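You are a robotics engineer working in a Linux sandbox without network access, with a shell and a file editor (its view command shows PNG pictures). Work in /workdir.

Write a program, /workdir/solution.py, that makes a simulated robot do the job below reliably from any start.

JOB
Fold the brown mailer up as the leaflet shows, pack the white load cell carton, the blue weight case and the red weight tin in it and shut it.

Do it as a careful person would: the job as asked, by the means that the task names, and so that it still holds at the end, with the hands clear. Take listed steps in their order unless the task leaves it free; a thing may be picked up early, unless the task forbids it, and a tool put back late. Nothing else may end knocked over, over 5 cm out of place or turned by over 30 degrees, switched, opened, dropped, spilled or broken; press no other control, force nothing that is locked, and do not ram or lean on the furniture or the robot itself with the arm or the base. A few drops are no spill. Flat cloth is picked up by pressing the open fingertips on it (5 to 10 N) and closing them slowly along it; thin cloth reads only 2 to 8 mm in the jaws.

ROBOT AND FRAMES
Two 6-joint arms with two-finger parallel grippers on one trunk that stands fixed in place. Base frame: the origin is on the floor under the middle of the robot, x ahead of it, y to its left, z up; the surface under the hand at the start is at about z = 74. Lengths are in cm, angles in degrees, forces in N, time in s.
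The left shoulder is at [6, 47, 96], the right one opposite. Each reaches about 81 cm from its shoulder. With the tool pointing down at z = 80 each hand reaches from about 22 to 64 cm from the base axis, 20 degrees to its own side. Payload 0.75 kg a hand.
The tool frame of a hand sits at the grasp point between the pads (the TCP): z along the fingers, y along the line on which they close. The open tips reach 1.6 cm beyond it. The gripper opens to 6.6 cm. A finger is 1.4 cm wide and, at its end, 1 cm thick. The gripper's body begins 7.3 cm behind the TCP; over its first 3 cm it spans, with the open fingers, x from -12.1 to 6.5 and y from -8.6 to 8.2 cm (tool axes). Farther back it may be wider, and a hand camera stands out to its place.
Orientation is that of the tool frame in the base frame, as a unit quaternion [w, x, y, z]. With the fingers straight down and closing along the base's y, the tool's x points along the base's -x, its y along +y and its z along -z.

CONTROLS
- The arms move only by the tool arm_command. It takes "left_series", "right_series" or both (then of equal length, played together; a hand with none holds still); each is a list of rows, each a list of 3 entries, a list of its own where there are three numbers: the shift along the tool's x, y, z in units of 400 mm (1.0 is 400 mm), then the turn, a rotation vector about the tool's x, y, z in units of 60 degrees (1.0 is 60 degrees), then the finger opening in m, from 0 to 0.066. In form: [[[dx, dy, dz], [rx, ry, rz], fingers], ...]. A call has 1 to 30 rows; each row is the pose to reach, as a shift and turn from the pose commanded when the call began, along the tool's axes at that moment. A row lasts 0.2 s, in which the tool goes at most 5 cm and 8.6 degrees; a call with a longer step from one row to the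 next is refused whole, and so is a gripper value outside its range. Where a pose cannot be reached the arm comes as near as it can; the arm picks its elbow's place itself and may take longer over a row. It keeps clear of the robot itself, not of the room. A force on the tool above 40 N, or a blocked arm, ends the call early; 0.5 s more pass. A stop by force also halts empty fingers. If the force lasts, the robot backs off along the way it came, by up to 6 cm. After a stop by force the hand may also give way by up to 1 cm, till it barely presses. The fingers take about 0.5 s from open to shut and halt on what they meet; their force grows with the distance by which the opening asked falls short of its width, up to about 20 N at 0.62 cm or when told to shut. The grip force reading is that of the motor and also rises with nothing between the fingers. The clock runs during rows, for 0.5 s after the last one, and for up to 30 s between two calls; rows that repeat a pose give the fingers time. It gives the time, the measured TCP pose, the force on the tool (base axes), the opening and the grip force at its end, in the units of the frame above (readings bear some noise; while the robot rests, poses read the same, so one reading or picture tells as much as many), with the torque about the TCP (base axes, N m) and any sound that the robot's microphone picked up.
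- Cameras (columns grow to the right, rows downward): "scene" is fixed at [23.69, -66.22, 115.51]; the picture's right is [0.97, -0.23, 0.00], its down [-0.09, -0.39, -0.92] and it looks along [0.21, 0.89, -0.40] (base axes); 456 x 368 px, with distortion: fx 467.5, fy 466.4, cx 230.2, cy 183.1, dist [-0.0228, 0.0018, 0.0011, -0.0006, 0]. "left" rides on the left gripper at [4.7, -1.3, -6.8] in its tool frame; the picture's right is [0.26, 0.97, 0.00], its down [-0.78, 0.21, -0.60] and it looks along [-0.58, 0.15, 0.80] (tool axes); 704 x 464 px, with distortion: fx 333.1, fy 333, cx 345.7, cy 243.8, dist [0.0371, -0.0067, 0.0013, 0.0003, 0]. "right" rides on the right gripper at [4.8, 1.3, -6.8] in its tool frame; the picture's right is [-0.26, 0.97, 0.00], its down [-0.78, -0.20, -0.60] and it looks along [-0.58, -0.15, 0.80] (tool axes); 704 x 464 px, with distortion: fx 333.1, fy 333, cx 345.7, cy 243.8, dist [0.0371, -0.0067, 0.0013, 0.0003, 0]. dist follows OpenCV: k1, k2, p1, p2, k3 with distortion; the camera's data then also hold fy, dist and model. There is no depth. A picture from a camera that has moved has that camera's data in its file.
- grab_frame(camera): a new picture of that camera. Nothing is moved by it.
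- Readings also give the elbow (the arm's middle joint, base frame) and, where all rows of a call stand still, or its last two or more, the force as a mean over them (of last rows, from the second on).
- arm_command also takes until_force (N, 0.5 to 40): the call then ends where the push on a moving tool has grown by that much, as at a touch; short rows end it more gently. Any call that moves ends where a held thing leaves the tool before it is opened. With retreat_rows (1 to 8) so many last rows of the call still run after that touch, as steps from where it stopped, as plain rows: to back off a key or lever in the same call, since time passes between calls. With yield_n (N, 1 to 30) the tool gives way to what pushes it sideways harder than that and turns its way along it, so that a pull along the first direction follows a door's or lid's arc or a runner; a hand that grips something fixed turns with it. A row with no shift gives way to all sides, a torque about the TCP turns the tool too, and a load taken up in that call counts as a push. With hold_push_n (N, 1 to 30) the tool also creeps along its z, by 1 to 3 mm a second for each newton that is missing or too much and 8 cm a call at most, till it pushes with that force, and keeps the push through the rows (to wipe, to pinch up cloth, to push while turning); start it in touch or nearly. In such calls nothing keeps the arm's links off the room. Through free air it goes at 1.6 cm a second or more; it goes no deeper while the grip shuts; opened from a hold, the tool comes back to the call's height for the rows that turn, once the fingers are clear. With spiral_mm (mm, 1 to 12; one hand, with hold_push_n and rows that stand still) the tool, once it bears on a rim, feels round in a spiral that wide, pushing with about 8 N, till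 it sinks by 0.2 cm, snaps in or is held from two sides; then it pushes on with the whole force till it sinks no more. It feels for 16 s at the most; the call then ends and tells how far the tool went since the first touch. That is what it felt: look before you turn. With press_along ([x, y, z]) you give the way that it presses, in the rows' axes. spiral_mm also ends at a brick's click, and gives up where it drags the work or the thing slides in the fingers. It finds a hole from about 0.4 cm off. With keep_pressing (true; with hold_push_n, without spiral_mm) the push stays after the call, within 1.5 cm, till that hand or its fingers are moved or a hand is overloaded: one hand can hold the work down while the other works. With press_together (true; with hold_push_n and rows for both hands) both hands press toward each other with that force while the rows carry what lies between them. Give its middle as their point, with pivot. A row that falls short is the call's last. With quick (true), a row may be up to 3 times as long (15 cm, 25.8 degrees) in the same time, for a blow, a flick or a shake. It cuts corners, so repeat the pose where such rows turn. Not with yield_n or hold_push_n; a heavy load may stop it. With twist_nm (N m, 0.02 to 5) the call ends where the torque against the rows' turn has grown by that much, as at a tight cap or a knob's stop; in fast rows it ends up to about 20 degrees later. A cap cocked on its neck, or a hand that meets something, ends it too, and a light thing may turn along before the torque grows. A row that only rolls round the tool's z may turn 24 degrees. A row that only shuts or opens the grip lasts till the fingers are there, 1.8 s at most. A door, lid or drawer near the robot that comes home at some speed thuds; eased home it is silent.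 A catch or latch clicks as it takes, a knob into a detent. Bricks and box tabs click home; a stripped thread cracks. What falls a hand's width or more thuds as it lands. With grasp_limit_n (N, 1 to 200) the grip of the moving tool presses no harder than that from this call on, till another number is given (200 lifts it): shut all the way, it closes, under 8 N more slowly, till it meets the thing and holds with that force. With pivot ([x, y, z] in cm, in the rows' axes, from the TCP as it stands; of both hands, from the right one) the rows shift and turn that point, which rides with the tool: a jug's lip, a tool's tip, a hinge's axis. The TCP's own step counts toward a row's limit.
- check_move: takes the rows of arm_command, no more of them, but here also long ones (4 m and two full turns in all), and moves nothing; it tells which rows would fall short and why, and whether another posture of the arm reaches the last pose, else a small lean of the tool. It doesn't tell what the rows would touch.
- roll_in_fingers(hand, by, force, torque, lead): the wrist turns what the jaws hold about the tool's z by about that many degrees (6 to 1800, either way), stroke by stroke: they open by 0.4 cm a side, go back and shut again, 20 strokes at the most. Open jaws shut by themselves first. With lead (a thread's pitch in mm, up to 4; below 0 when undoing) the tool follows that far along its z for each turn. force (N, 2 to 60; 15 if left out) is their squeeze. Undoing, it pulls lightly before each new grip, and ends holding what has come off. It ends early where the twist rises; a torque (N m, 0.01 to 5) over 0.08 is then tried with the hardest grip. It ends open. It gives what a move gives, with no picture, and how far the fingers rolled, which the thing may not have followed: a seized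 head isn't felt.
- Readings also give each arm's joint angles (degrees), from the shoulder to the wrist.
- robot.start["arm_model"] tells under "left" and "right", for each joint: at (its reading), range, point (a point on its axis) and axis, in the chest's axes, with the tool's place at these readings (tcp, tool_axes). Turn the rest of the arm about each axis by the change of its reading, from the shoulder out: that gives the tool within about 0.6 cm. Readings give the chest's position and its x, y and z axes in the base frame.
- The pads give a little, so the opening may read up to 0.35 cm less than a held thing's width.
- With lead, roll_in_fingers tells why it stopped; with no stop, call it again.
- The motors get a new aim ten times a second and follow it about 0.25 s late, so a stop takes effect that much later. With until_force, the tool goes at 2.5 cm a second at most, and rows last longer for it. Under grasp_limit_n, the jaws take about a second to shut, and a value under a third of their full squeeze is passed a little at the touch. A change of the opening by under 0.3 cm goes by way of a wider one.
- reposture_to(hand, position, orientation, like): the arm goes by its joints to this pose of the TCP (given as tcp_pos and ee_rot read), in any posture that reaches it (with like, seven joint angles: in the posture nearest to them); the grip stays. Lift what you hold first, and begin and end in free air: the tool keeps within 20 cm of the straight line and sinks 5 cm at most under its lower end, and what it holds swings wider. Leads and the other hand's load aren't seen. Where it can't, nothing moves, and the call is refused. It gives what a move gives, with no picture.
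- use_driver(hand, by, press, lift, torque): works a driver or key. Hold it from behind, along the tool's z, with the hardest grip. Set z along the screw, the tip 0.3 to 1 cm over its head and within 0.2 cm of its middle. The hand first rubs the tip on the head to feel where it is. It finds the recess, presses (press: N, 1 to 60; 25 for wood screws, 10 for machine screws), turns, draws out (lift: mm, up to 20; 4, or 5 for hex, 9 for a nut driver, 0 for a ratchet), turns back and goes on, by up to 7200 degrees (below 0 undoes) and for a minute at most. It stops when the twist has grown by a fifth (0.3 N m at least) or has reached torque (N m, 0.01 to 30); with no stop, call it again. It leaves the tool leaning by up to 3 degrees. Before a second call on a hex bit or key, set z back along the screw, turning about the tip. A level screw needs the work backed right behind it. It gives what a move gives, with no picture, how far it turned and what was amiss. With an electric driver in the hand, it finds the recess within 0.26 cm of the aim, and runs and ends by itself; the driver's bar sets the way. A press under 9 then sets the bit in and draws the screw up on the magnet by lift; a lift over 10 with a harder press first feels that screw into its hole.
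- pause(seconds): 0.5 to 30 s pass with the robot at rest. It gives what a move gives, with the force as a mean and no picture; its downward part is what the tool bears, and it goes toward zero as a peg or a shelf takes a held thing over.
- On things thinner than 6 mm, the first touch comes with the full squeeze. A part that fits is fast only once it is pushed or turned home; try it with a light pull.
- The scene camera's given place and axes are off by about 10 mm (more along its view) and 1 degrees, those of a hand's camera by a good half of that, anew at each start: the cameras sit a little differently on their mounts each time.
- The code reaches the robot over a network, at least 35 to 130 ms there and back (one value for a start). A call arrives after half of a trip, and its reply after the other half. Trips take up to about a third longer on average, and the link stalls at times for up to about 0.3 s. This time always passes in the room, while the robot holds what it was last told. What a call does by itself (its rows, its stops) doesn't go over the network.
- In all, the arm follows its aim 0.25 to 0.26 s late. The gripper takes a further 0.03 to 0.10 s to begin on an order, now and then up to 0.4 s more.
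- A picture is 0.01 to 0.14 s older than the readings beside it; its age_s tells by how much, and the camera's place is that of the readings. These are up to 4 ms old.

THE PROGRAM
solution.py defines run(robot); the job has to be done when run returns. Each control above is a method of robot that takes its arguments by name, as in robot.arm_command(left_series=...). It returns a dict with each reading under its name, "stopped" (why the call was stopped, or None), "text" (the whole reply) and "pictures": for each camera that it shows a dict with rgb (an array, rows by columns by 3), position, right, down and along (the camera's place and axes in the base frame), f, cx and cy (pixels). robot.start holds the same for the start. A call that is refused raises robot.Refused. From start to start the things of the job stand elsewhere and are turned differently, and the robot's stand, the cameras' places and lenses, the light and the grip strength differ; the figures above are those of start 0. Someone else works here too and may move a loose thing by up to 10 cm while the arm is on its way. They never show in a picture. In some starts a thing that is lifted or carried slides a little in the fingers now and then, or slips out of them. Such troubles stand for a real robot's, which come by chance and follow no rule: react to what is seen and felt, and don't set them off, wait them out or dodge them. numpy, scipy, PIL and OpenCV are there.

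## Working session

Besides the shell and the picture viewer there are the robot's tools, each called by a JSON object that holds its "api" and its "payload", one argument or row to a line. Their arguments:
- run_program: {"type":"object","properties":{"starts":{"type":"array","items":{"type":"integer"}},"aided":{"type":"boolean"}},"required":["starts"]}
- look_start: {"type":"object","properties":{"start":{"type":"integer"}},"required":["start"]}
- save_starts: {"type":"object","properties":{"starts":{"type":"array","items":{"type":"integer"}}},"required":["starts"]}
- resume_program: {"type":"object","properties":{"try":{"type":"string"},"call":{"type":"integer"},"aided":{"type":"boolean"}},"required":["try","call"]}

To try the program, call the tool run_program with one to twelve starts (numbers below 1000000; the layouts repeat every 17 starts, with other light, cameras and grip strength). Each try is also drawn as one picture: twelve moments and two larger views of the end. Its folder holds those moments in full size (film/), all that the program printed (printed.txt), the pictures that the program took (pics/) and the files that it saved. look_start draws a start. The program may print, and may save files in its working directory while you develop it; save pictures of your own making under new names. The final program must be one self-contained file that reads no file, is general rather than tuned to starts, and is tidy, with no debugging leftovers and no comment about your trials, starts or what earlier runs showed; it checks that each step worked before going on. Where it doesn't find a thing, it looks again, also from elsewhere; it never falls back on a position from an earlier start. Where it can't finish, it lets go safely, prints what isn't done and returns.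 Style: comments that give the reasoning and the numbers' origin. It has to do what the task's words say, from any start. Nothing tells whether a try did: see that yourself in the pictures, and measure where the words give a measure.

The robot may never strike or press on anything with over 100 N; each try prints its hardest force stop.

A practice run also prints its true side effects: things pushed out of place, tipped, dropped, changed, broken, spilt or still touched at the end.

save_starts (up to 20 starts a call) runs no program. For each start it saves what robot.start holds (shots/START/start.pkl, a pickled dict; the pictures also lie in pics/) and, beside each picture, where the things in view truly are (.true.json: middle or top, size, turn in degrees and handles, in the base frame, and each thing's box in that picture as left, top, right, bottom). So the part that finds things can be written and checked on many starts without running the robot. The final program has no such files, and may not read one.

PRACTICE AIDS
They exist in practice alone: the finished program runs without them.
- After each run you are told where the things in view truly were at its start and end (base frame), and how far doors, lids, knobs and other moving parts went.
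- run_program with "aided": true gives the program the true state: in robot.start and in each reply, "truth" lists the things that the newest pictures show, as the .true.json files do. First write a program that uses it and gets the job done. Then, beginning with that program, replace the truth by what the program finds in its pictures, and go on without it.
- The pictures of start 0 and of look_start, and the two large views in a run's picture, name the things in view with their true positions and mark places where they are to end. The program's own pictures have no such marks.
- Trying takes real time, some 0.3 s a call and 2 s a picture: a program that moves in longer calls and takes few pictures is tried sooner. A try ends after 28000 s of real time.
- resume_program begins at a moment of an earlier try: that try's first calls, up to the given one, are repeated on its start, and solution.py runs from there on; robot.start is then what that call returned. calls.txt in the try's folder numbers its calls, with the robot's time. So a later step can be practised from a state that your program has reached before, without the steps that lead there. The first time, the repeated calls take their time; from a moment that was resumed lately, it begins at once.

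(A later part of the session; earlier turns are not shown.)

```bash
cd /workdir/dev; cat steps.py; cat mk.sh
```

```text
def swing(b,h,Tof,H,axis,Pof,angles,width,g=None,K=None,set0=0,fmax=14,every=3,extra=None,press=0):
    "Tof(a): tip pose, Pof(a): contact point, both in M; hinge point H, axis"
    g=b.grip[h] if g is None else g; Rm=b.M0[:3,:3]; more=0; a0=angles[0]
    def row(a):
        T=b.M0@Tof(a); P=Pof(a); t=np.cross(axis,P-H); r=np.linalg.norm(t); t=Rm@t/r; P=apply(b.M0,P)
        el=np.clip(a-set0,0,10.5+0.445*(a-10.5)); f=np.clip(0.025*width*el/r+more,-2,fmax); F=t*f+(Rm@extra(a) if extra else 0)
        return T,g,np.r_[F,np.cross(P-T[:3,3],F)],P,t,r,f
    for i,a1 in enumerate(angles[1:]):
        n=max(2,int(abs(a1-a0)/4+.99),int(gap(Tof(a0),Tof(a1))[0]/0.8+.99))
        b.both(h,[row(a)[:3] for a in np.linspace(a0,a1,n+1)[1:]]); a0=a1
        T,_,_,P,t,r,f=row(a1); lag=(P-apply(b.tip(h)@inv(T),P))@t; more+=1.5*lag
        if K and (i%every==every-1 or i==len(angles)-2): b.say(f'{a1:.0f} f{f:.1f} lag{lag:.1f}',h,K)

Z=V(0,0,1)
def cs(a): return math.cos(math.radians(a)),math.sin(math.radians(a))
def catch(b,h,T0,n,pre,K):
    "bring the fingertip against the edge at table level; n outward (world)"
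    out=lambda u,z: shift(*(n*u+Z*z))@T0; dep=lambda: (T0[:3,3]-b.tip(h)[:3,3])@n
    b.move(h,out(0.7,4),g=0); b.move(h,out(0.7,0.7),hold=1)
    b.move(h,out(0.7,0),step=0.3,hold=1,learn=False,F=V(0,0,-2)); z0=b.tip(h)[2,3]-T0[2,3]; d0=dep(); log=[d0]
    for f in (pre,pre+1.5,pre+3,pre+4.5):
        b.move(h,out(-0.1,z0),step=0.4,hold=2,learn=False,F=-f*n-2*Z); d=dep(); log.append(d)
        if d>0.1 or (d>-0.3 and d-d0<0.08): break
        d0=d
    print('   catch z0 %.2f z %.2f'%(z0,b.tip(h)[2,3]-T0[2,3]),np.round(log,2))
    b.play({h:[(out(-0.1,z0+0.12*s),0,-(f+(pre-f)*s)*n-2*(1-s)*Z) for s in np.linspace(0,1,10)]},learn=False); b.say('caught',h,K)
def flap(b,h,hinge,az,r,width,yaw,K,to=150,pre=3.0,leans=([15,60,150],[0,25,35]),thick=0.9):
    n=V(*cs(az),0); H=V(*hinge,CARD/2); axis=np.cross(n,Z); Rm=b.M0[:3,:3]
    def geo(a):
        c,s=cs(a); u=n*c+Z*s; m=n*s-Z*c; l=np.interp(a,*leans); d=np.interp(a,[0,30,45,65,85],[0,.1,.3,.9,1.3]); c,s=cs(l); w=n*s+Z*c; o=n*c-Z*s
        P=H+m*CARD/2+u*(r if a+l<90 else r-d); C=P-w*d if a+l<90 else P
        return pose(C+o*thick,tool(yaw,l,az)),P,u
    catch(b,h,b.M0@geo(0)[0],Rm@n,pre,K)
    swing(b,h,lambda a:geo(a)[0],H,axis,lambda a:geo(a)[1],[1.5]+list(range(10,to,10))+[to,to],width,K=K,every=2,extra=lambda a:-geo(a)[2]*np.interp(a,[45,70],[pre,0]))
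    return geo

def ear(b,h,name,R,K,to=148,rho=3.7,z=1.6):
    wall='front' if name[1]=='f' else 'back'; F=frames({wall:b.ang[wall]})[wall]; _,H,axis,_=PANELS[name]; sx=-1 if wall=='front' else 1; sy=1 if name[0]=='L' else -1
    H=apply(F,H+V(sx*(5.65+z),0,0)); axis=F[:3,:3]@axis; u0=V(0,sy,0); low=min((R@V(x,y,0))[2] for x in(-.7,.7) for y in(-.9,.9))
    P=lambda a: H+rot(axis*math.radians(a))@u0*rho
    def T(a):
        m=-np.cross(axis,P(a)-H)/rho; t=max(-(R@V(x*w,y*v,-d))@m for d,w,v in((0,.7,.9),(2,1.3,1)) for x in(-1,1) for y in(-1,1))
        return pose(P(a)+m*(t+CARD/2),R)
    a0=b.ang.get(name,0); A=b.M0@T(a0-15); b.fly(h,shift(0,5*sy,3)@A,g=0,z=84,via=(0,22*sy)); b.move(h,A,step=1.5)
    swing(b,h,T,H,axis,P,[a0-15]+list(range(15,to,20))+[to,to],5.3,K=K,every=3)
    b.wait(20); b.say('held',h,K); b.both(h,[(b.M0@T(a),0,None) for a in range(to-6,75,-6)]); b.move(h,shift(0,2*sy,8)@b.aim[h],step=1.5); b.say('free',h,K)

GW=pose([18,9.6,.15],rz(-10)@tool(0,90,90))
def back_wall(b):
    h='left'; K='lid back'
    A=np.array([(0,0,48),(20,0,35),(40,0,20),(60,0,10),(100,-5,0),(115,-17,0),(130,-40,0),(155,-88,0)])
    ang=lambda a:dict(back=a,lid=np.interp(a,A[:,0],A[:,1]),Lwing=np.interp(a,A[:,0],A[:,2]))
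    Tof=lambda a: frames(ang(a))['Lwing']@GW; Pof=lambda a: spot(ang(a),'back',11.42,5)
    swing(b,h,Tof,V(5.65,0,.15),V(0,-1,0),Pof,list(range(0,151,10))+[155,155],17,K=K,every=4)
    b.wait(20); b.say('held',h,K); L=frames(dict(back=86,lid=-48,Lwing=8))['Lwing']@GW
    b.move(h,*[b.M0@frames(dict(back=155-69*s,lid=-88+40*s,Lwing=8*s))['Lwing']@GW for s in(.25,.5,.75,1)],step=0.7); b.up('right',5)
    b.move(h,pose([42.3,8,74],np.eye(3))@L,step=0.7,hold=1)
    b.move(h,b.aim[h],g=3,hold=3); b.move(h,b.aim[h]@shift(0,0,-6),step=1); b.shot('scene'); b.sync(); print(b.M0[:2,3]); b.say('free',h,K)
def front_wall(b):
    h='left'; K='front'
    b.hold('right',(2,-10),tool(68,33,-78),f=16); b.sync()
    b.fly(h,b.W(h,(-13,-3,8),tool(-90)),via=(-8,18),z=86,g=0)
    geo=flap(b,h,(-5.65,-6),180,5.7,17,-90,K,to=148)
    b.wait(20); b.say('held',h,K)
    b.both(h,[(b.M0@geo(a)[0],0,None) for a in range(140,70,-5)]); b.move(h,shift(-1,0,6)@b.aim[h]); b.shot('scene'); b.sync(); b.say('free',h,K)
def ears(b,n):
    h,o=('left','right') if n=='L' else ('right','left'); s=SIDE[h]
    b.up(h,5); b.fly(h,b.W(h,(-6,s*20,12),tool(-170*s,30,90*s)),z=86)
    b.up(o,6); b.hold(o,(-.8,-4.5) if s>0 else (-.5,3),tool(170,18,-95) if s>0 else tool(-150,22,92),f=16); b.sync()
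    ear(b,h,n+'fear',tool(-185,30,80) if s>0 else tool(170,30,-78),n+'fear front'); b.sync()
    ear(b,h,n+'bear',tool(-170,38,115) if s>0 else tool(140,33,-115),n+'bear back'); b.sync()

def moment(a): return 25*min(1,a/12)*(1+a/300)
def side(b,n,lean0=0,yaw=0,X=0,start=0,end=270):
    h='left' if n=='L' else 'right'; s=SIDE[h]; az=90*s; Rm=b.M0[:3,:3]; K=' '.join(n+k for k in('outer','top','inner')); k=0.3
    TT=[0,50,141,270]
    def geo(t):
        a1=np.interp(t,TT,[0,0,91,91]); a2=(t-a1)*np.interp(t,[200,270],[.53,.5]); a3=t-a1-a2
        e=lambda a:V(0,s*cs(a)[0],cs(a)[1]); O=V(X,8.82*s,.15); H=O+5.83*e(a1)+.65*e(a1+a2); u=e(t); m=e(t-90)
        l=np.interp(t,[8,35,70,120,170,250,270],[0,40,40,20,lean0,lean0,0]); R=tool(yaw,l,az); w=e(90-l); o=e(-l)
        d=np.interp(t,[0,20,30,50,215,270],[0,.1,.3,2.8,2.8,1.0]); edge=t+l<90
        P=H+m*.15+u*(5.48 if edge else 5.48-d); C=P-w*d if edge else P
        C=C+o*np.interp(t+l,[160,200],[.9,0])
        g=np.interp(t,[105,165],[0,5.0])
        if t>165: g=np.clip((8.97+np.interp(t,[180,215],[.6,0])-s*C[1]),0,5.0)
        r=(P-H)@u; N=k*moment(a3)/r; arm=P-O; cr=lambda F:s*(arm[1]*F[2]-arm[2]*F[1])
        fr=np.clip((k*moment(a1)*1.2-cr(-m*N))/max(cr(u),1),0,N)*(60<t<200)
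        F=-m*N+u*fr-u*np.interp(t,[35,55],[3,0]) if t<215 else -Z*N*abs(m[2])
        return b.M0@pose(C+o*g/2,R),g,Rm@F,apply(b.M0,P),(a1,a2,a3)
    if not start: b.fly(h,shift(0,s*1,5)@geo(0)[0],z=86,g=0); catch(b,h,geo(0)[0],Rm@V(0,s,0),3,K)
    more=np.zeros(3); t0=start or 1.5
    for i,t1 in enumerate(list(range(start+10,end+1,10))):
        rows=[]
        for t in np.linspace(t0,t1,6 if t1<55 else 4)[1:]:
            T,g,F,P,a=geo(t); F=F+more; rows.append((T,g,np.r_[F,np.cross(P-T[:3,3],F)]))
        b.both(h,rows); t0=t1; err=(T-b.tip(h))[:3,3]; more=np.clip(more+1.0*err*V(1,t1>55,0),-3,3)
        if t1 in(30,50,70,100,140,180,220,250): b.shot('scene') if i==2 else 0; b.say(f'{t1} {np.round(a).astype(int)} {more[1]:.1f}',h,K)
    return T

def latch(b,n,lean0=0):
    h='left' if n=='L' else 'right'; s=SIDE[h]; K=' '.join(n+k for k in('outer','top','inner')); R=tool(0,0,0)
    for g,z in ((2.0,1.3),(1.5,1.0),(1.0,.9),(.7,.9),(1.1,.9),(2.4,1.2)):
        T=b.M0@pose([0,s*(8.97-g/2 if 1<g<2.2 else 8.5),z],R)
        for _ in range(2):
            if b.both(h,[(T,g,V(0,0,-3))]*4): break
        b.say(f'{g} {b.last[h+"_gripper_force"]}',h,K)
    b.up(h,7); R=tool(0,lean0,90*s)
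    b.go(h,(0,8.4*s,8),R,g=0,hold=2); b.go(h,(0,8.4*s,6.6),R,step=.5,hold=1)
    for f in (10,18): b.go(h,(0,8.4*s,6.1),R,F=V(0,0,-f),hold=4,learn=False); b.say(f'{f}',h,K)
    b.up(h,3)
def pinch(b,h,f=8):
    s=SIDE[h]; R=tool(0,0,0); b.go(h,(0,8.5*s,8.5),R,g=3,hold=1); b.go(h,(0,8.5*s,2.5),R,step=1.2,hold=1); b.go(h,(0,8.5*s,2.5),R,g=0,hold=3)
    b.held=(h,b.aim[h],f,b.tip(h)[:3,3]); b.say('pinch',h,'')

ITEMS={'W':('white load cell carton',8.8,3.4),'B':('blue weight case',5.6,4.4),'R':('red weight tin',4.4,4.4)}
def grip_pose(p,yaw,lean,tilt=0,z=0.25):
    R=rz(yaw)@rx(tilt)@tool(0,lean,180); low=min((R@V(x,y,0))[2] for x in(-.7,.7) for y in(-.9,.9))
    return pose(V(*p[:2],74+.85)+R[:,2]*(0.85-z+low)/-R[2,2],R)
def pick(b,h,k,across_long=False):
    name,L,Wd=ITEMS[k]; t=b.things[name]; p=V(*t['centre']); best=None
    for yaw in (range(-180,180,15) if k=='R' else [t['yaw']+(90 if across_long else 0)+d for d in(0,180)]):
        for lean in (15,22,30,38):
            T=grip_pose(p,yaw,lean); m=min(margin(h,T),margin(h,shift(0,0,8)@T),12)-lean/5-abs(chain(h,T)[0][5])/100
            if best is None or m>best[0]: best=(m,T,yaw,lean)
    m,T,yaw,lean=best; print('pick',k,round(m),yaw,lean)
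    b.fly(h,shift(0,0,5)@T,g=6.6,z=84); b.move(h,shift(0,0,2.2)@T,hold=1); b.move(h,T,step=1,hold=1); b.move(h,T,g=0,hold=3); b.say('grip',h,'')
    b.up(h,3); return lean
def put(b,h,k,p,yaw,lean,w,floor=0,z=83):
    T=shift(0,0,floor)@grip_pose(p,yaw,lean); b.fly(h,shift(0,0,7.5 if floor else 3)@T,z=z); b.move(h,b.aim[h],hold=1)
    b.move(h,shift(0,0,.6)@T,step=1.2,hold=1); b.move(h,T,step=.3,hold=1,learn=False); b.say('down',h,'')
    b.move(h,T,g=w+.6,hold=3,learn=False); b.up(h,8 if floor else 4)
def drag(b,h,p,yaw=0):
    G=inv(b.M0)@b.aim[h]; b.move(h,pose([*p,74],rz(yaw))@G,step=1,hold=1); b.move(h,b.aim[h],g=2.5,hold=2); b.up(h,8); b.shot('scene'); b.sync(); print('box',b.M0[:2,3],b.things['brown mailer']['yaw']+90)

def crease(b,h,name,G,keys,K):
    "pinch panel at G (flat frame), carry it through keyframes (dicts of angles), let go"
    A=dict(b.ang); Tof=lambda k: b.M0@frames({**A,**k})[name]@G
    T=Tof({}); b.fly(h,T@shift(0,0,-4),g=3.5,z=96); b.move(h,T@shift(0,0,-1),step=1.2); b.move(h,T,hold=1); b.say('at',h,K)
    b.move(h,T,g=0,hold=3); b.say('pinched',h,K); k0={q:A[q] for q in keys[0]}
    for k in keys:
        b.move(h,*[Tof({q:k0[q]+(k[q]-k0[q])*s for q in k}) for s in np.linspace(0,1,12)[1:]],step=1,hold=1); k0=k; b.say(str(list(k.values())),h,K)
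        if k.get('tuck',0)>150 or (k.get('Lwing',0)+k.get('Rwing',0))>115: b.wait(25)
    b.move(h,b.aim[h],g=3,hold=3); b.move(h,b.aim[h]@shift(0,0,-6),step=1.2); b.shot('scene'); b.say('free',h,K); b.sync()
def support(R,m,g=0): return max(-(R@V(x*w,y*(v+g/2),-d))@m for d,w,v in((0,.7,.9),(2,1.3,1)) for x in(-1,1) for y in(-1,1))
def wings_in(b,end=68,lean=40,sd=2.3):
    K='back lid Lwing Rwing tuck'; A=dict(b.ang); l0=A['lid']
    def row(h,a,l,x,F=0):
        s=SIDE[h]; n='L' if s>0 else 'R'; Fr=frames({**A,'lid':l,n+'wing':a})[n+'wing']; R=tool(0,lean,90*s); m=-Fr[:3,2]
        return b.M0@pose(apply(Fr,V(x,s*(7.7+sd),0))+m*support(R,m),R),0,-F*b.M0[:3,:3]@m
    for h in HANDS:
        T=row(h,30,l0,20.2)[0]; b.fly(h,shift(1,2*SIDE[h],3)@T,g=0,z=96); b.move(h,T)
    def run(k0,k1,n):
        b.play({h:[row(h,*(V(*k0)+(V(*k1)-V(*k0))*s)) for s in np.linspace(0,1,n+1)[1:]] for h in HANDS},learn=False); b.say(str(k1[:2]),'left',K); print('      ',b.at('right')[:3,3].round(1))
    ks=[(30,l0,20.2,0),(70,l0,20.2,2),(97,l0,19.9,3),(97,10,19.4,3),(97,25,19.2,3),(97,40,19.2,3),(97,55,19.2,3),(95,end,19.2,3)]
    for k0,k1 in zip(ks,ks[1:]): run(k0,k1,6)
    b.shot('scene')
    b.play({h:b.path(h,[shift(0,3*SIDE[h],.5)@b.aim[h],shift(0,9*SIDE[h],6)@b.aim[h]],step=1) for h in HANDS}); b.shot('scene'); b.say('free','left',K); b.sync()

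def tuck_in(b,h='right',r=3.1,a1=104,yaw=90):
    K='front back lid Lwing Rwing tuck'; A=dict(b.ang); l0=A['lid']; a0=A['tuck']; y=SIDE[h]*2
    def row(l,a,more=0):
        Fr=frames({**A,'lid':l,'tuck':a}); P=apply(Fr['lid'],V(22.35-r,y,0)); Q=apply(Fr['tuck'],V(22.35+r,y,0))
        c=unit(Q-P); z=np.cross(c,V(0,1,0)); z*=-np.sign(z[2]); c=c*np.sign(yaw)
        return b.M0@pose((P+Q)/2-z*more,np.c_[np.cross(c,z),c,z]),min(6.6,np.linalg.norm(Q-P)+more),None
    T=row(l0,a0,4)[0]; print(chain(h,T)[0]); b.fly(h,T,g=6.6,z=96); b.move(h,row(l0,a0,1)[0],step=1,hold=1)
    def run(k0,k1,n):
        b.play({h:[row(*(V(*k0)+(V(*k1)-V(*k0))*s)) for s in np.linspace(0,1,n+1)[1:]]}); b.say(str(k1[:2]),h,K)
    l1=max(l0+4,60)
    ks=[(l0,a0,1),(l1,a0,0),(l1,75,0),(l1,a1,0),(68,a1,0),(74,a1,0),(80,a1-3,0)]
    for k0,k1 in zip(ks,ks[1:]): run(k0,k1,8)
    b.shot('scene'); b.move(h,b.aim[h],g=b.grip[h]+1.2,hold=3); b.up(h,4); b.say('free',h,K); b.sync()
    R=b.M0[:3,:3].T@b.aim[h][:3,:3]; b.move(h,b.aim[h],g=0,hold=2); R=tool(yaw,10,180)
    b.go(h,(-2.5,0,11),R)
    for z,f in((8,2),(7,3),(6.3,4),(6.2,8)): b.go(h,(-2.8,0,z),R,F=V(0,0,-f),step=.4,hold=2,learn=False); b.say(f'press{f}',h,K)
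    b.wait(20); b.up(h,6); b.shot('scene'); b.say('free',h,K); b.wait(30); b.say('later',h,K)
def straddle(P,Q,e,out,beta,ysign):
    "jaws on P and Q across a crease along e; out: roughly the outward bisector; beta: tilt toward e"
    c=unit(Q-P); c=c*np.sign(c@ysign); m=unit(np.cross(c,e)); m=m*np.sign(m@out); cb,sb=cs(beta); z=-(m*cb+e*sb)
    return pose((P+Q)/2+m*.7*abs(sb),np.c_[np.cross(c,z),c,z]),np.linalg.norm(Q-P)
def wing_grip(A,h,a,l,x=19,sd=2.5):
    s=SIDE[h]; n='L' if s>0 else 'R'; Fr=frames({**A,'lid':l,n+'wing':a}); L=Fr['lid']
    return straddle(apply(Fr[n+'wing'],V(x,s*(7.7+sd),0)),apply(L,V(x,s*(7.7-sd),0)),L[:3,0],-L[:3,2],np.interp(l,[0,65],[65,15]),V(0,1,0))
def tuck_grip(A,l,a,y=-3,r=3.0,beta=25):
    Fr=frames({**A,'lid':l,'tuck':a}); L=Fr['lid']
    return straddle(apply(L,V(22.35-r,y,0)),apply(Fr['tuck'],V(22.35+r,y,0)),V(0,-1,0),-L[:3,2],beta,V(-1,0,0))
def shut(b):
    K='front back lid Lwing Rwing tuck'; A=dict(b.ang); l0=A['lid']
    def row(T,g,back=0): return b.M0@T@shift(0,0,-back),min(6.6,g+back),None
    def run(fs,k0,k1,n):
        b.play({h:[f(*(V(*k0)+(V(*k1)-V(*k0))*s)) for s in np.linspace(0,1,n+1)[1:]] for h,f in fs.items()}); b.say(str(k1[:2]),list(fs)[0],K)
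    def wing(h,d,l):
        T,g=wing_grip(A,h,98,l); return row(shift(*(V(0,SIDE[h]*d,0)-frames({**A,'lid':l})['lid'][:3,2]*d/4))@T,g)
    fs={h:(lambda d,l,h=h:wing(h,d,l)) for h in HANDS}
    for h in HANDS: b.fly(h,fs[h](5,l0+4)[0],g=3.5,z=96)
    ks=[(5,l0+4),(2,l0+4),(0,l0+4),(0,20),(0,42),(0,63)]
    for k0,k1 in zip(ks,ks[1:]): run(fs,k0,k1,7)
    h='right'; b.move(h,b.aim[h],g=b.grip[h]+1,hold=2); b.move(h,b.aim[h]@shift(0,0,-5),step=1); b.shot('scene'); b.sync(); b.say('one hand',h,K); b.ckpt('half'); tuck2(b)
def tuck2(b):
    K='front back lid Lwing Rwing tuck'; A=dict(b.ang); h='right'; l0=A['lid']; a0=A['tuck']
    def row(T,g,back=0): return b.M0@T@shift(0,0,-back),min(6.6,g+back),None
    def run(fs,k0,k1,n):
        b.play({h:[f(*(V(*k0)+(V(*k1)-V(*k0))*s)) for s in np.linspace(0,1,n+1)[1:]] for h,f in fs.items()}); b.say(str(k1[:2]),list(fs)[0],K)
    fs={h:lambda l,a,back=0:row(*tuck_grip(A,l,a),back)}
    b.fly(h,fs[h](l0,a0,5)[0],g=6.6,z=90,via=(0,-14))
    ks=[(l0,a0,5),(l0,a0,.5),(l0+2,75,0),(l0+2,104,0)]
    for k0,k1 in zip(ks,ks[1:]): run(fs,k0,k1,7)
    o='left'; b.move(o,b.aim[o],g=b.grip[o]+1,hold=2); b.move(o,b.aim[o]@shift(0,0,-6),step=1); b.shot('scene')
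    ks=[(l0+2,104,0),(72,104,0),(80,100,0)]
    for k0,k1 in zip(ks,ks[1:]): run(fs,k0,k1,7)
    R=tool(0,30,90); b.fly(o,b.W(o,(-1.5,4.5,11),R),g=0,z=84); b.go(o,(-1.5,4.5,8.4),R,step=.5,hold=1); b.say('finger',o,K)
    b.move(h,b.aim[h],g=b.grip[h]+1.2,hold=3); b.move(h,b.aim[h]@shift(0,0,-8),step=1); b.shot('scene')
    for z,f in((7.5,2),(6.8,3),(6.5,4),(6.4,9)): b.go(o,(-2,4.5,z),R,F=V(0,0,-f),step=.4,hold=2,learn=False); b.say(f'press{f}',o,K)
    b.ckpt('pressed'); b.up(o,6); b.shot('scene'); b.say('free',o,K); b.wait(30); b.say('later',o,K)

def pack(b,k,p,yaw,w):
    h='right'; lean=pick(b,h,k); T=shift(0,0,.3)@b.M0@shift(0,0,-74)@grip_pose(p,yaw,15); A=b.aim[h]; B=shift(0,-18-p[1],2.5)@T
    b.move(h,*wrist_way(h,A,B,10)); b.move(h,shift(0,0,5.2)@B,shift(0,0,7.7)@T,hold=1); b.move(h,shift(0,0,.6)@T,step=1.2,hold=1); b.move(h,T,step=.3,hold=1,learn=False); b.say('down',h,'')
    b.move(h,T,g=w+.6,hold=3,learn=False); b.up(h,8); b.move(h,shift(0,0,5.2)@B); b.shot('scene'); b.sync()
def shut2(b):
    K='front back lid Lwing Rwing tuck'; A=dict(b.ang); l0=A['lid']
    def run(fs,k0,k1,n):
        b.play({h:[f(*(V(*k0)+(V(*k1)-V(*k0))*s)) for s in np.linspace(0,1,n+1)[1:]] for h,f in fs.items()}); b.say(str(k1[:2]),list(fs)[0],K)
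    def wing(h,d,l):
        T,g=wing_grip(A,h,98,l); return b.M0@shift(*(V(0,SIDE[h]*d,0)-frames({**A,'lid':l})['lid'][:3,2]*d/6))@T,g,None
    fs={h:(lambda d,l,h=h:wing(h,d,l)) for h in HANDS}
    for h in HANDS: b.fly(h,fs[h](4,l0)[0],g=3.5,z=96)
    ks=[(4,l0),(1.5,l0),(0,l0+2),(0,22),(0,42),(0,63)]
    for k0,k1 in zip(ks,ks[1:]): run(fs,k0,k1,7)
    h,o='right','left'; b.move(h,b.aim[h],g=b.grip[h]+1,hold=2); b.move(h,b.aim[h]@shift(0,0,-5),step=1); b.shot('scene'); b.sync(); b.say('one hand',h,K); b.ckpt('half')
    R=tool(0,30,-90); P=lambda l,d=0: apply(frames({**A,'lid':l})['lid'],V(19.5,-3,-d))+Z*.6
    b.move(h,b.W(h,P(63,3),R),g=0); b.move(h,b.W(h,P(66),R),step=.4,hold=1); b.say('finger',h,K)
    b.move(o,b.aim[o],g=b.grip[o]+1,hold=2); b.move(o,b.aim[o]@shift(0,0,-6),step=1); b.shot('scene')
    for l,f in((72,1),(80,2),(88,3),(94,4),(96,9)): b.go(h,P(l),R,F=V(0,0,-f),step=.3,hold=2,learn=False); b.say(f'press{l}',h,K)
    b.ckpt('pressed'); b.up(h,6); b.shot('scene'); b.say('free',h,K); b.wait(30); b.say('later',h,K)
def jway(h,*Ts):
    out=[]
    for A,B in zip(Ts,Ts[1:]):
        qa,qb=chain(h,A)[0],chain(h,B)[0]; out+=[forward(h,qa+(qb-qa)*s) for s in np.linspace(0,1,12)[1:]]
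    return out
def fly(b,h,B,via=None,z=90,g=None):
    A=b.aim[h]; s=SIDE[h]; out=lambda T,y,zz: shift(0,s*max(0,y-s*(T[1,3]-b.M0[1,3])),max(0,zz-T[2,3]))@T
    A1=out(A,19,86); B1=out(B,19,86)
    b.move(h,shift(0,0,A1[2,3]-A[2,3])@A,A1,*jway(h,A1,B1),B,g=g)
Exp.fly=fly
#!/bin/bash
# usage: mk.sh [ckpt.pkl] < script
cd /workdir
{ cat dev/core1.py dev/geo.py; if [ -n "$1" ]; then echo "STATE='$(base64 -w0 $1)'"; else echo "STATE=''"; fi; cat dev/exp2.py; [ -f dev/steps.py ] && cat dev/steps.py; cat; } > solution.py
python -c "import ast;ast.parse(open('solution.py').read())"
[ -n "$1" ] && python -c "import pickle,numpy;print('resume at',pickle.load(open('$1','rb'))['n'])"
true
```

```bash
cd /workdir; ls runs/044_start4 runs/039_start4; for r in 039 044; do f=$(ls runs/${r}_start4/*.py 2>/dev/null | head -1); echo $f; [ -n "$f" ] && sed -n '/^def run/,$p' $f; cat runs/${r}_start4/printed.txt | tail -30; done
```

```text
runs/039_start4:
calls.txt
ck_creased.pkl
ck_wings.pkl
film
film.png
pics
printed.txt
solution.py

runs/044_start4:
calls.txt
ck_tuck.pkl
film
film.png
pics
printed.txt
solution.py
runs/039_start4/solution.py
def run(robot):
    b=Exp(robot); K='back lid Lwing Rwing tuck'
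    crease(b,'right','tuck',pose([25.4,-5.0,.15],rz(25)@tool(180,90,-90)),[dict(tuck=50),dict(tuck=102),dict(tuck=55)],K)
    crease(b,'right','Rwing',pose([18.2,-10.3,.15],rz(25)@tool(0,90,-90)),[dict(Rwing=50),dict(Rwing=102),dict(Rwing=55)],K)
    b.fly('right',b.W('right',(5,-22,18),tool(0,30,-90)),z=96)
    crease(b,'left','Lwing',pose([18.2,10.3,.15],rz(-25)@tool(0,90,90)),[dict(Lwing=50,lid=-48),dict(Lwing=102,lid=-48),dict(Lwing=90,lid=10),dict(Lwing=70,lid=-6)],K)
    b.ckpt('creased')
    wings_in(b); b.ckpt('wings')
 674 [50]    r [10.8 -9.5 11.8] e [ 0.2 -0.1  0.3] F [ 2  1 -3] g 0.2 M [ 0.5 -0. ] -1 1 back=84 Lwing=8 lid=-48 Rwing=48 tuck=50
 677 [102]   r [10.5 -7.3 12. ] e [ 0.2 -0.1  0.2] F [-7 -8  0] g 0.2 M [ 0.6 -0.1] 0 0 back=84 Lwing=8 lid=-48 Rwing=102 tuck=50
 680 [55]    r [10.9 -8.9 11.9] e [0.4 0.3 0.4] F [ 4  4 -1] g 0.2 M [ 0.4 -0. ] 1 1 back=84 Lwing=8 lid=-48 Rwing=54 tuck=50
 684 free    r [  9.9 -12.4  16.4] e [-0.2 -0.1 -0.2] F [ 6  5 -2] g 3.0 M [ 0.4 -0. ] 1 0 back=84 Lwing=8 lid=-48 Rwing=51 tuck=50
 698 at      l [11.8 10.  10.5] e [ 0.3 -0.3  0.3] F [0 1 2] g 3.5 M [0. 0.] 0 0 back=84 Lwing=8 lid=-48 Rwing=51 tuck=50
 699 pinched l [11.8 10.  10.3] e [ 0.3 -0.2  0.1] F [3 0 2] g 0.2 M [0. 0.] 0 0 back=84 Lwing=8 lid=-49 Rwing=51 tuck=50
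 702 [50, -48] l [10.9  9.8 11.7] e [0.4 0.4 0.1] F [ 2 -1 -3] g 0.2 M [-0.2  0.4] 2 4 back=84 Lwing=50 lid=-45 Rwing=51 tuck=50
 706 [102, -48] l [11.2  7.6 12.3] e [1.  0.5 0.3] F [-7  9  0] g 0.2 M [0.4 0.7] 1 5 back=84 Lwing=103 lid=-42 Rwing=51 tuck=50
 711 [90, 10] l [ 4.2  7.9 12.9] e [1.1 0.2 0.5] F [ 2 -1  2] g 0.2 M [1.6 0.4] 2 2 back=84 Lwing=88 lid=10 Rwing=51 tuck=50
 714 [70, -6] l [ 5.4  8.5 13.4] e [ 0.2 -0.1  0.4] F [ 2 -5 -3] g 0.2 M [ 1.3 -0.6] 9 0 back=84 Lwing=62 lid=-6 Rwing=51 tuck=50
 717 free    l [ 0.7 10.3 16.3] e [-0.  -0.1 -0.3] F [ 2 -4 -3] g 3.0 M [ 1.3 -0.6] 9 0 back=84 Lwing=55 lid=-7 Rwing=51 tuck=50
CKPT creased 352
 730 (60, -6.8) l [ 5.6  9.9 14.2] e [-0.2 -0.4  0.3] F [ 6 -3 -3] g 0.0 M [-0.5  0.2] -1 0 back~84 Lwing=63 lid=-8 Rwing=59 tuck=50
       [ 5.4 -9.9 14. ]
 732 (80, -6.8) l [ 4.8  8.6 14.3] e [-0.2 -0.6  0.2] F [-4  5  2] g 0.0 M [-1.   0.3] -1 1 back~84 Lwing=91 lid=-7 Rwing=82 tuck=50
       [ 4.5 -8.3 14.4]
 734 (100, -6.8) l [ 5.1  7.8 14.3] e [ 0.4 -0.2  0.1] F [-4  7  2] g 0.0 M [-0.9  0.3] -1 1 back~84 Lwing=109 lid=-8 Rwing=95 tuck=50
       [ 4.6 -7.7 14.4]
 736 (100, 10) l [ 3.   7.8 13.8] e [ 0.7 -0.3  0.7] F [ 5 -2  0] g 0.0 M [-1.5  0.7] -2 0 back~84 Lwing=110 lid=1 Rwing=97 tuck=50
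       [ 2.5 -7.6 13.9]
 737 (100, 25) l [ 1.2  7.6 11.9] e [ 0.4 -0.5  0.4] F [1 2 3] g 0.0 M [-1.6  0.8] -2 0 back~84 Lwing=113 lid=12 Rwing=95 tuck=50
       [ 0.8 -7.5 12.2]
 739 (100, 40) l [0.  7.7 9.9] e [ 0.4 -0.4  0.3] F [0 1 4] g 0.0 M [-1.5  0.9] -3 0 back~84 Lwing=112 lid=24 Rwing=94 tuck~50
       [-0.4 -7.4 10.2]
 741 (100, 52) l [-0.4  7.6  8.3] e [ 0.4 -0.5  0.3] F [2 1 3] g 0.0 M [-1.4  0.9] -3 0 back~84 Lwing=112 lid=33 Rwing=93 tuck~50
       [-0.8 -7.4  8.6]
 743 (96, 60) l [-0.6  7.7  7.3] e [ 0.4 -0.6  0.2] F [0 1 2] g 0.0 M [-1.4  0.9] -3 0 back~84 Lwing=109 lid=38 Rwing=91 tuck~50
       [-1.1 -7.5  7.6]
 746 free    l [ 0.8 16.8 13.2] e [ 0.1 -0.3  0.1] F [ 5 -4 -3] g 0.0 M [-1.5  0.8] -3 0 back~84 Lwing=65 lid~38 Rwing=53 tuck~50
CKPT wings 367
runs/044_start4/solution.py
def run(robot):
    b=Exp(robot); K='back lid Lwing Rwing tuck'
    b.move('right',shift(8,0,5)@b.aim['right']); b.ang['lid']=-51.4; b.shot('scene'); b.sync(); print(b.ang['lid'])
    crease(b,'right','tuck',pose([26,-5.2,.15],rz(15)@tool(180,90,-90)),[dict(tuck=50,lid=-48),dict(tuck=110,lid=-45),dict(tuck=163,lid=-40),dict(tuck=100,lid=-46)],K)
    b.ckpt('tuck')
    crease(b,'right','Rwing',pose([17.6,-10.5,.15],rz(15)@tool(0,90,-90)),[dict(Rwing=50,lid=-46),dict(Rwing=118,lid=-30),dict(Rwing=72,lid=-38)],K)
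    b.fly('right',b.W('right',(5,-22,18),tool(0,30,-90)),z=96)
    crease(b,'left','Lwing',pose([17.6,10.5,.15],rz(-15)@tool(0,90,90)),[dict(Lwing=50,lid=-38),dict(Lwing=118,lid=-30),dict(Lwing=105,lid=8),dict(Lwing=75,lid=-4)],K)
    b.ckpt('creased')
    shut2(b)
 702 at      r [18.5 -5.2 13.8] e [ 0. -0. -0.] F [-9 -5  3] g 3.5 M [0. 0.] 0 0 back=84 Lwing=8 lid=-51 Rwing=-1 tuck=0
 703 pinched r [18.6 -5.2 13.6] e [ 0.2 -0.  -0.2] F [6 1 0] g 0.2 M [0. 0.] 0 0 back=84 Lwing=8 lid=-53 Rwing=-1 tuck=1
 706 [50, -48] r [14.9 -5.3 16.4] e [-0.3 -0.1  0.3] F [ 7  5 -2] g 0.2 M [-0.4 -0.2] 1 0 back=84 Lwing=8 lid=-46 Rwing=-1 tuck=47
 711 [110, -45] r [11.5 -5.2 14.8] e [-0.1  0.   0.1] F [1 1 4] g 0.2 M [-0.2 -0.4] 1 0 back=84 Lwing=8 lid=-45 Rwing=-1 tuck=110
 717 [163, -40] r [10.8 -5.1 12.2] e [-0.1  0.1  0.4] F [-4 -2  8] g 0.2 M [-0.  -0.4] 2 0 back=84 Lwing=8 lid=-39 Rwing=-43 tuck=160
 748 [100, -46] r [12.2 -5.4 14.9] e [ 0.1 -0.2 -0.2] F [ 0  1 -3] g 0.2 M [-0.1 -0.6] 1 0 back=84 Lwing=8 lid=-47 Rwing=-24 tuck=103
 751 free    r [ 10.9 -10.9  16. ] e [-0.   0.1 -0.1] F [ 6  2 -5] g 3.0 M [-0.1 -0.6] 1 0 back=84 Lwing=8 lid=-47 Rwing=-24 tuck=97
CKPT tuck 362
   !! ['right hand out of reach, approached as far as the arm can: row 27 (row 27: joint 2 at its end (1 is at the shoulder); short by 1.6 cm and 0.0 degrees)']
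Traceback (most recent call last):
  File "solution.py", line 466, in run
    crease(b,'right','Rwing',pose([17.6,-10.5,.15],rz(15)@tool(0,90,-90)),[dict(Rwing=50,lid=-46),dict(Rwing=118,lid=-30),dict(Rwing=72,lid=-38)],K)
    ~~~~~~^^^^^^^^^^^^^^^^^^^^^^^^^^^^^^^^^^^^^^^^^^^^^^^^^^^^^^^^^^^^^^^^^^^^^^^^^^^^^^^^^^^^^^^^^^^^^^^^^^^^^^^^^^^^^^^^^^^^^^^^^^^^^^^^^^^^^^^^^^
  File "solution.py", line 354, in crease
    T=Tof({}); b.fly(h,T@shift(0,0,-4),g=3.5,z=96); b.move(h,T@shift(0,0,-1),step=1.2); b.move(h,T,hold=1); b.say('at',h,K)
               ~~~~~^^^^^^^^^^^^^^^^^^^^^^^^^^^^^^
  File "solution.py", line 459, in fly
    b.move(h,shift(0,0,A1[2,3]-A[2,3])@A,A1,*jway(h,A1,B1),B,g=g)
    ~~~~~~^^^^^^^^^^^^^^^^^^^^^^^^^^^^^^^^^^^^^^^^^^^^^^^^^^^^^^^
  File "solution.py", line 120, in move
    return s.play({h:s.path(h,Ts,g,step,hold,F)},**kw)
           ~~~~~~^^^^^^^^^^^^^^^^^^^^^^^^^^^^^^^^^^^^^
  File "solution.py", line 106, in play
    if 'left the tool' not in str(s.last['stopped']): raise RuntimeError('stop')
                                                      ^^^^^^^^^^^^^^^^^^^^^^^^^^
RuntimeError: stop
```

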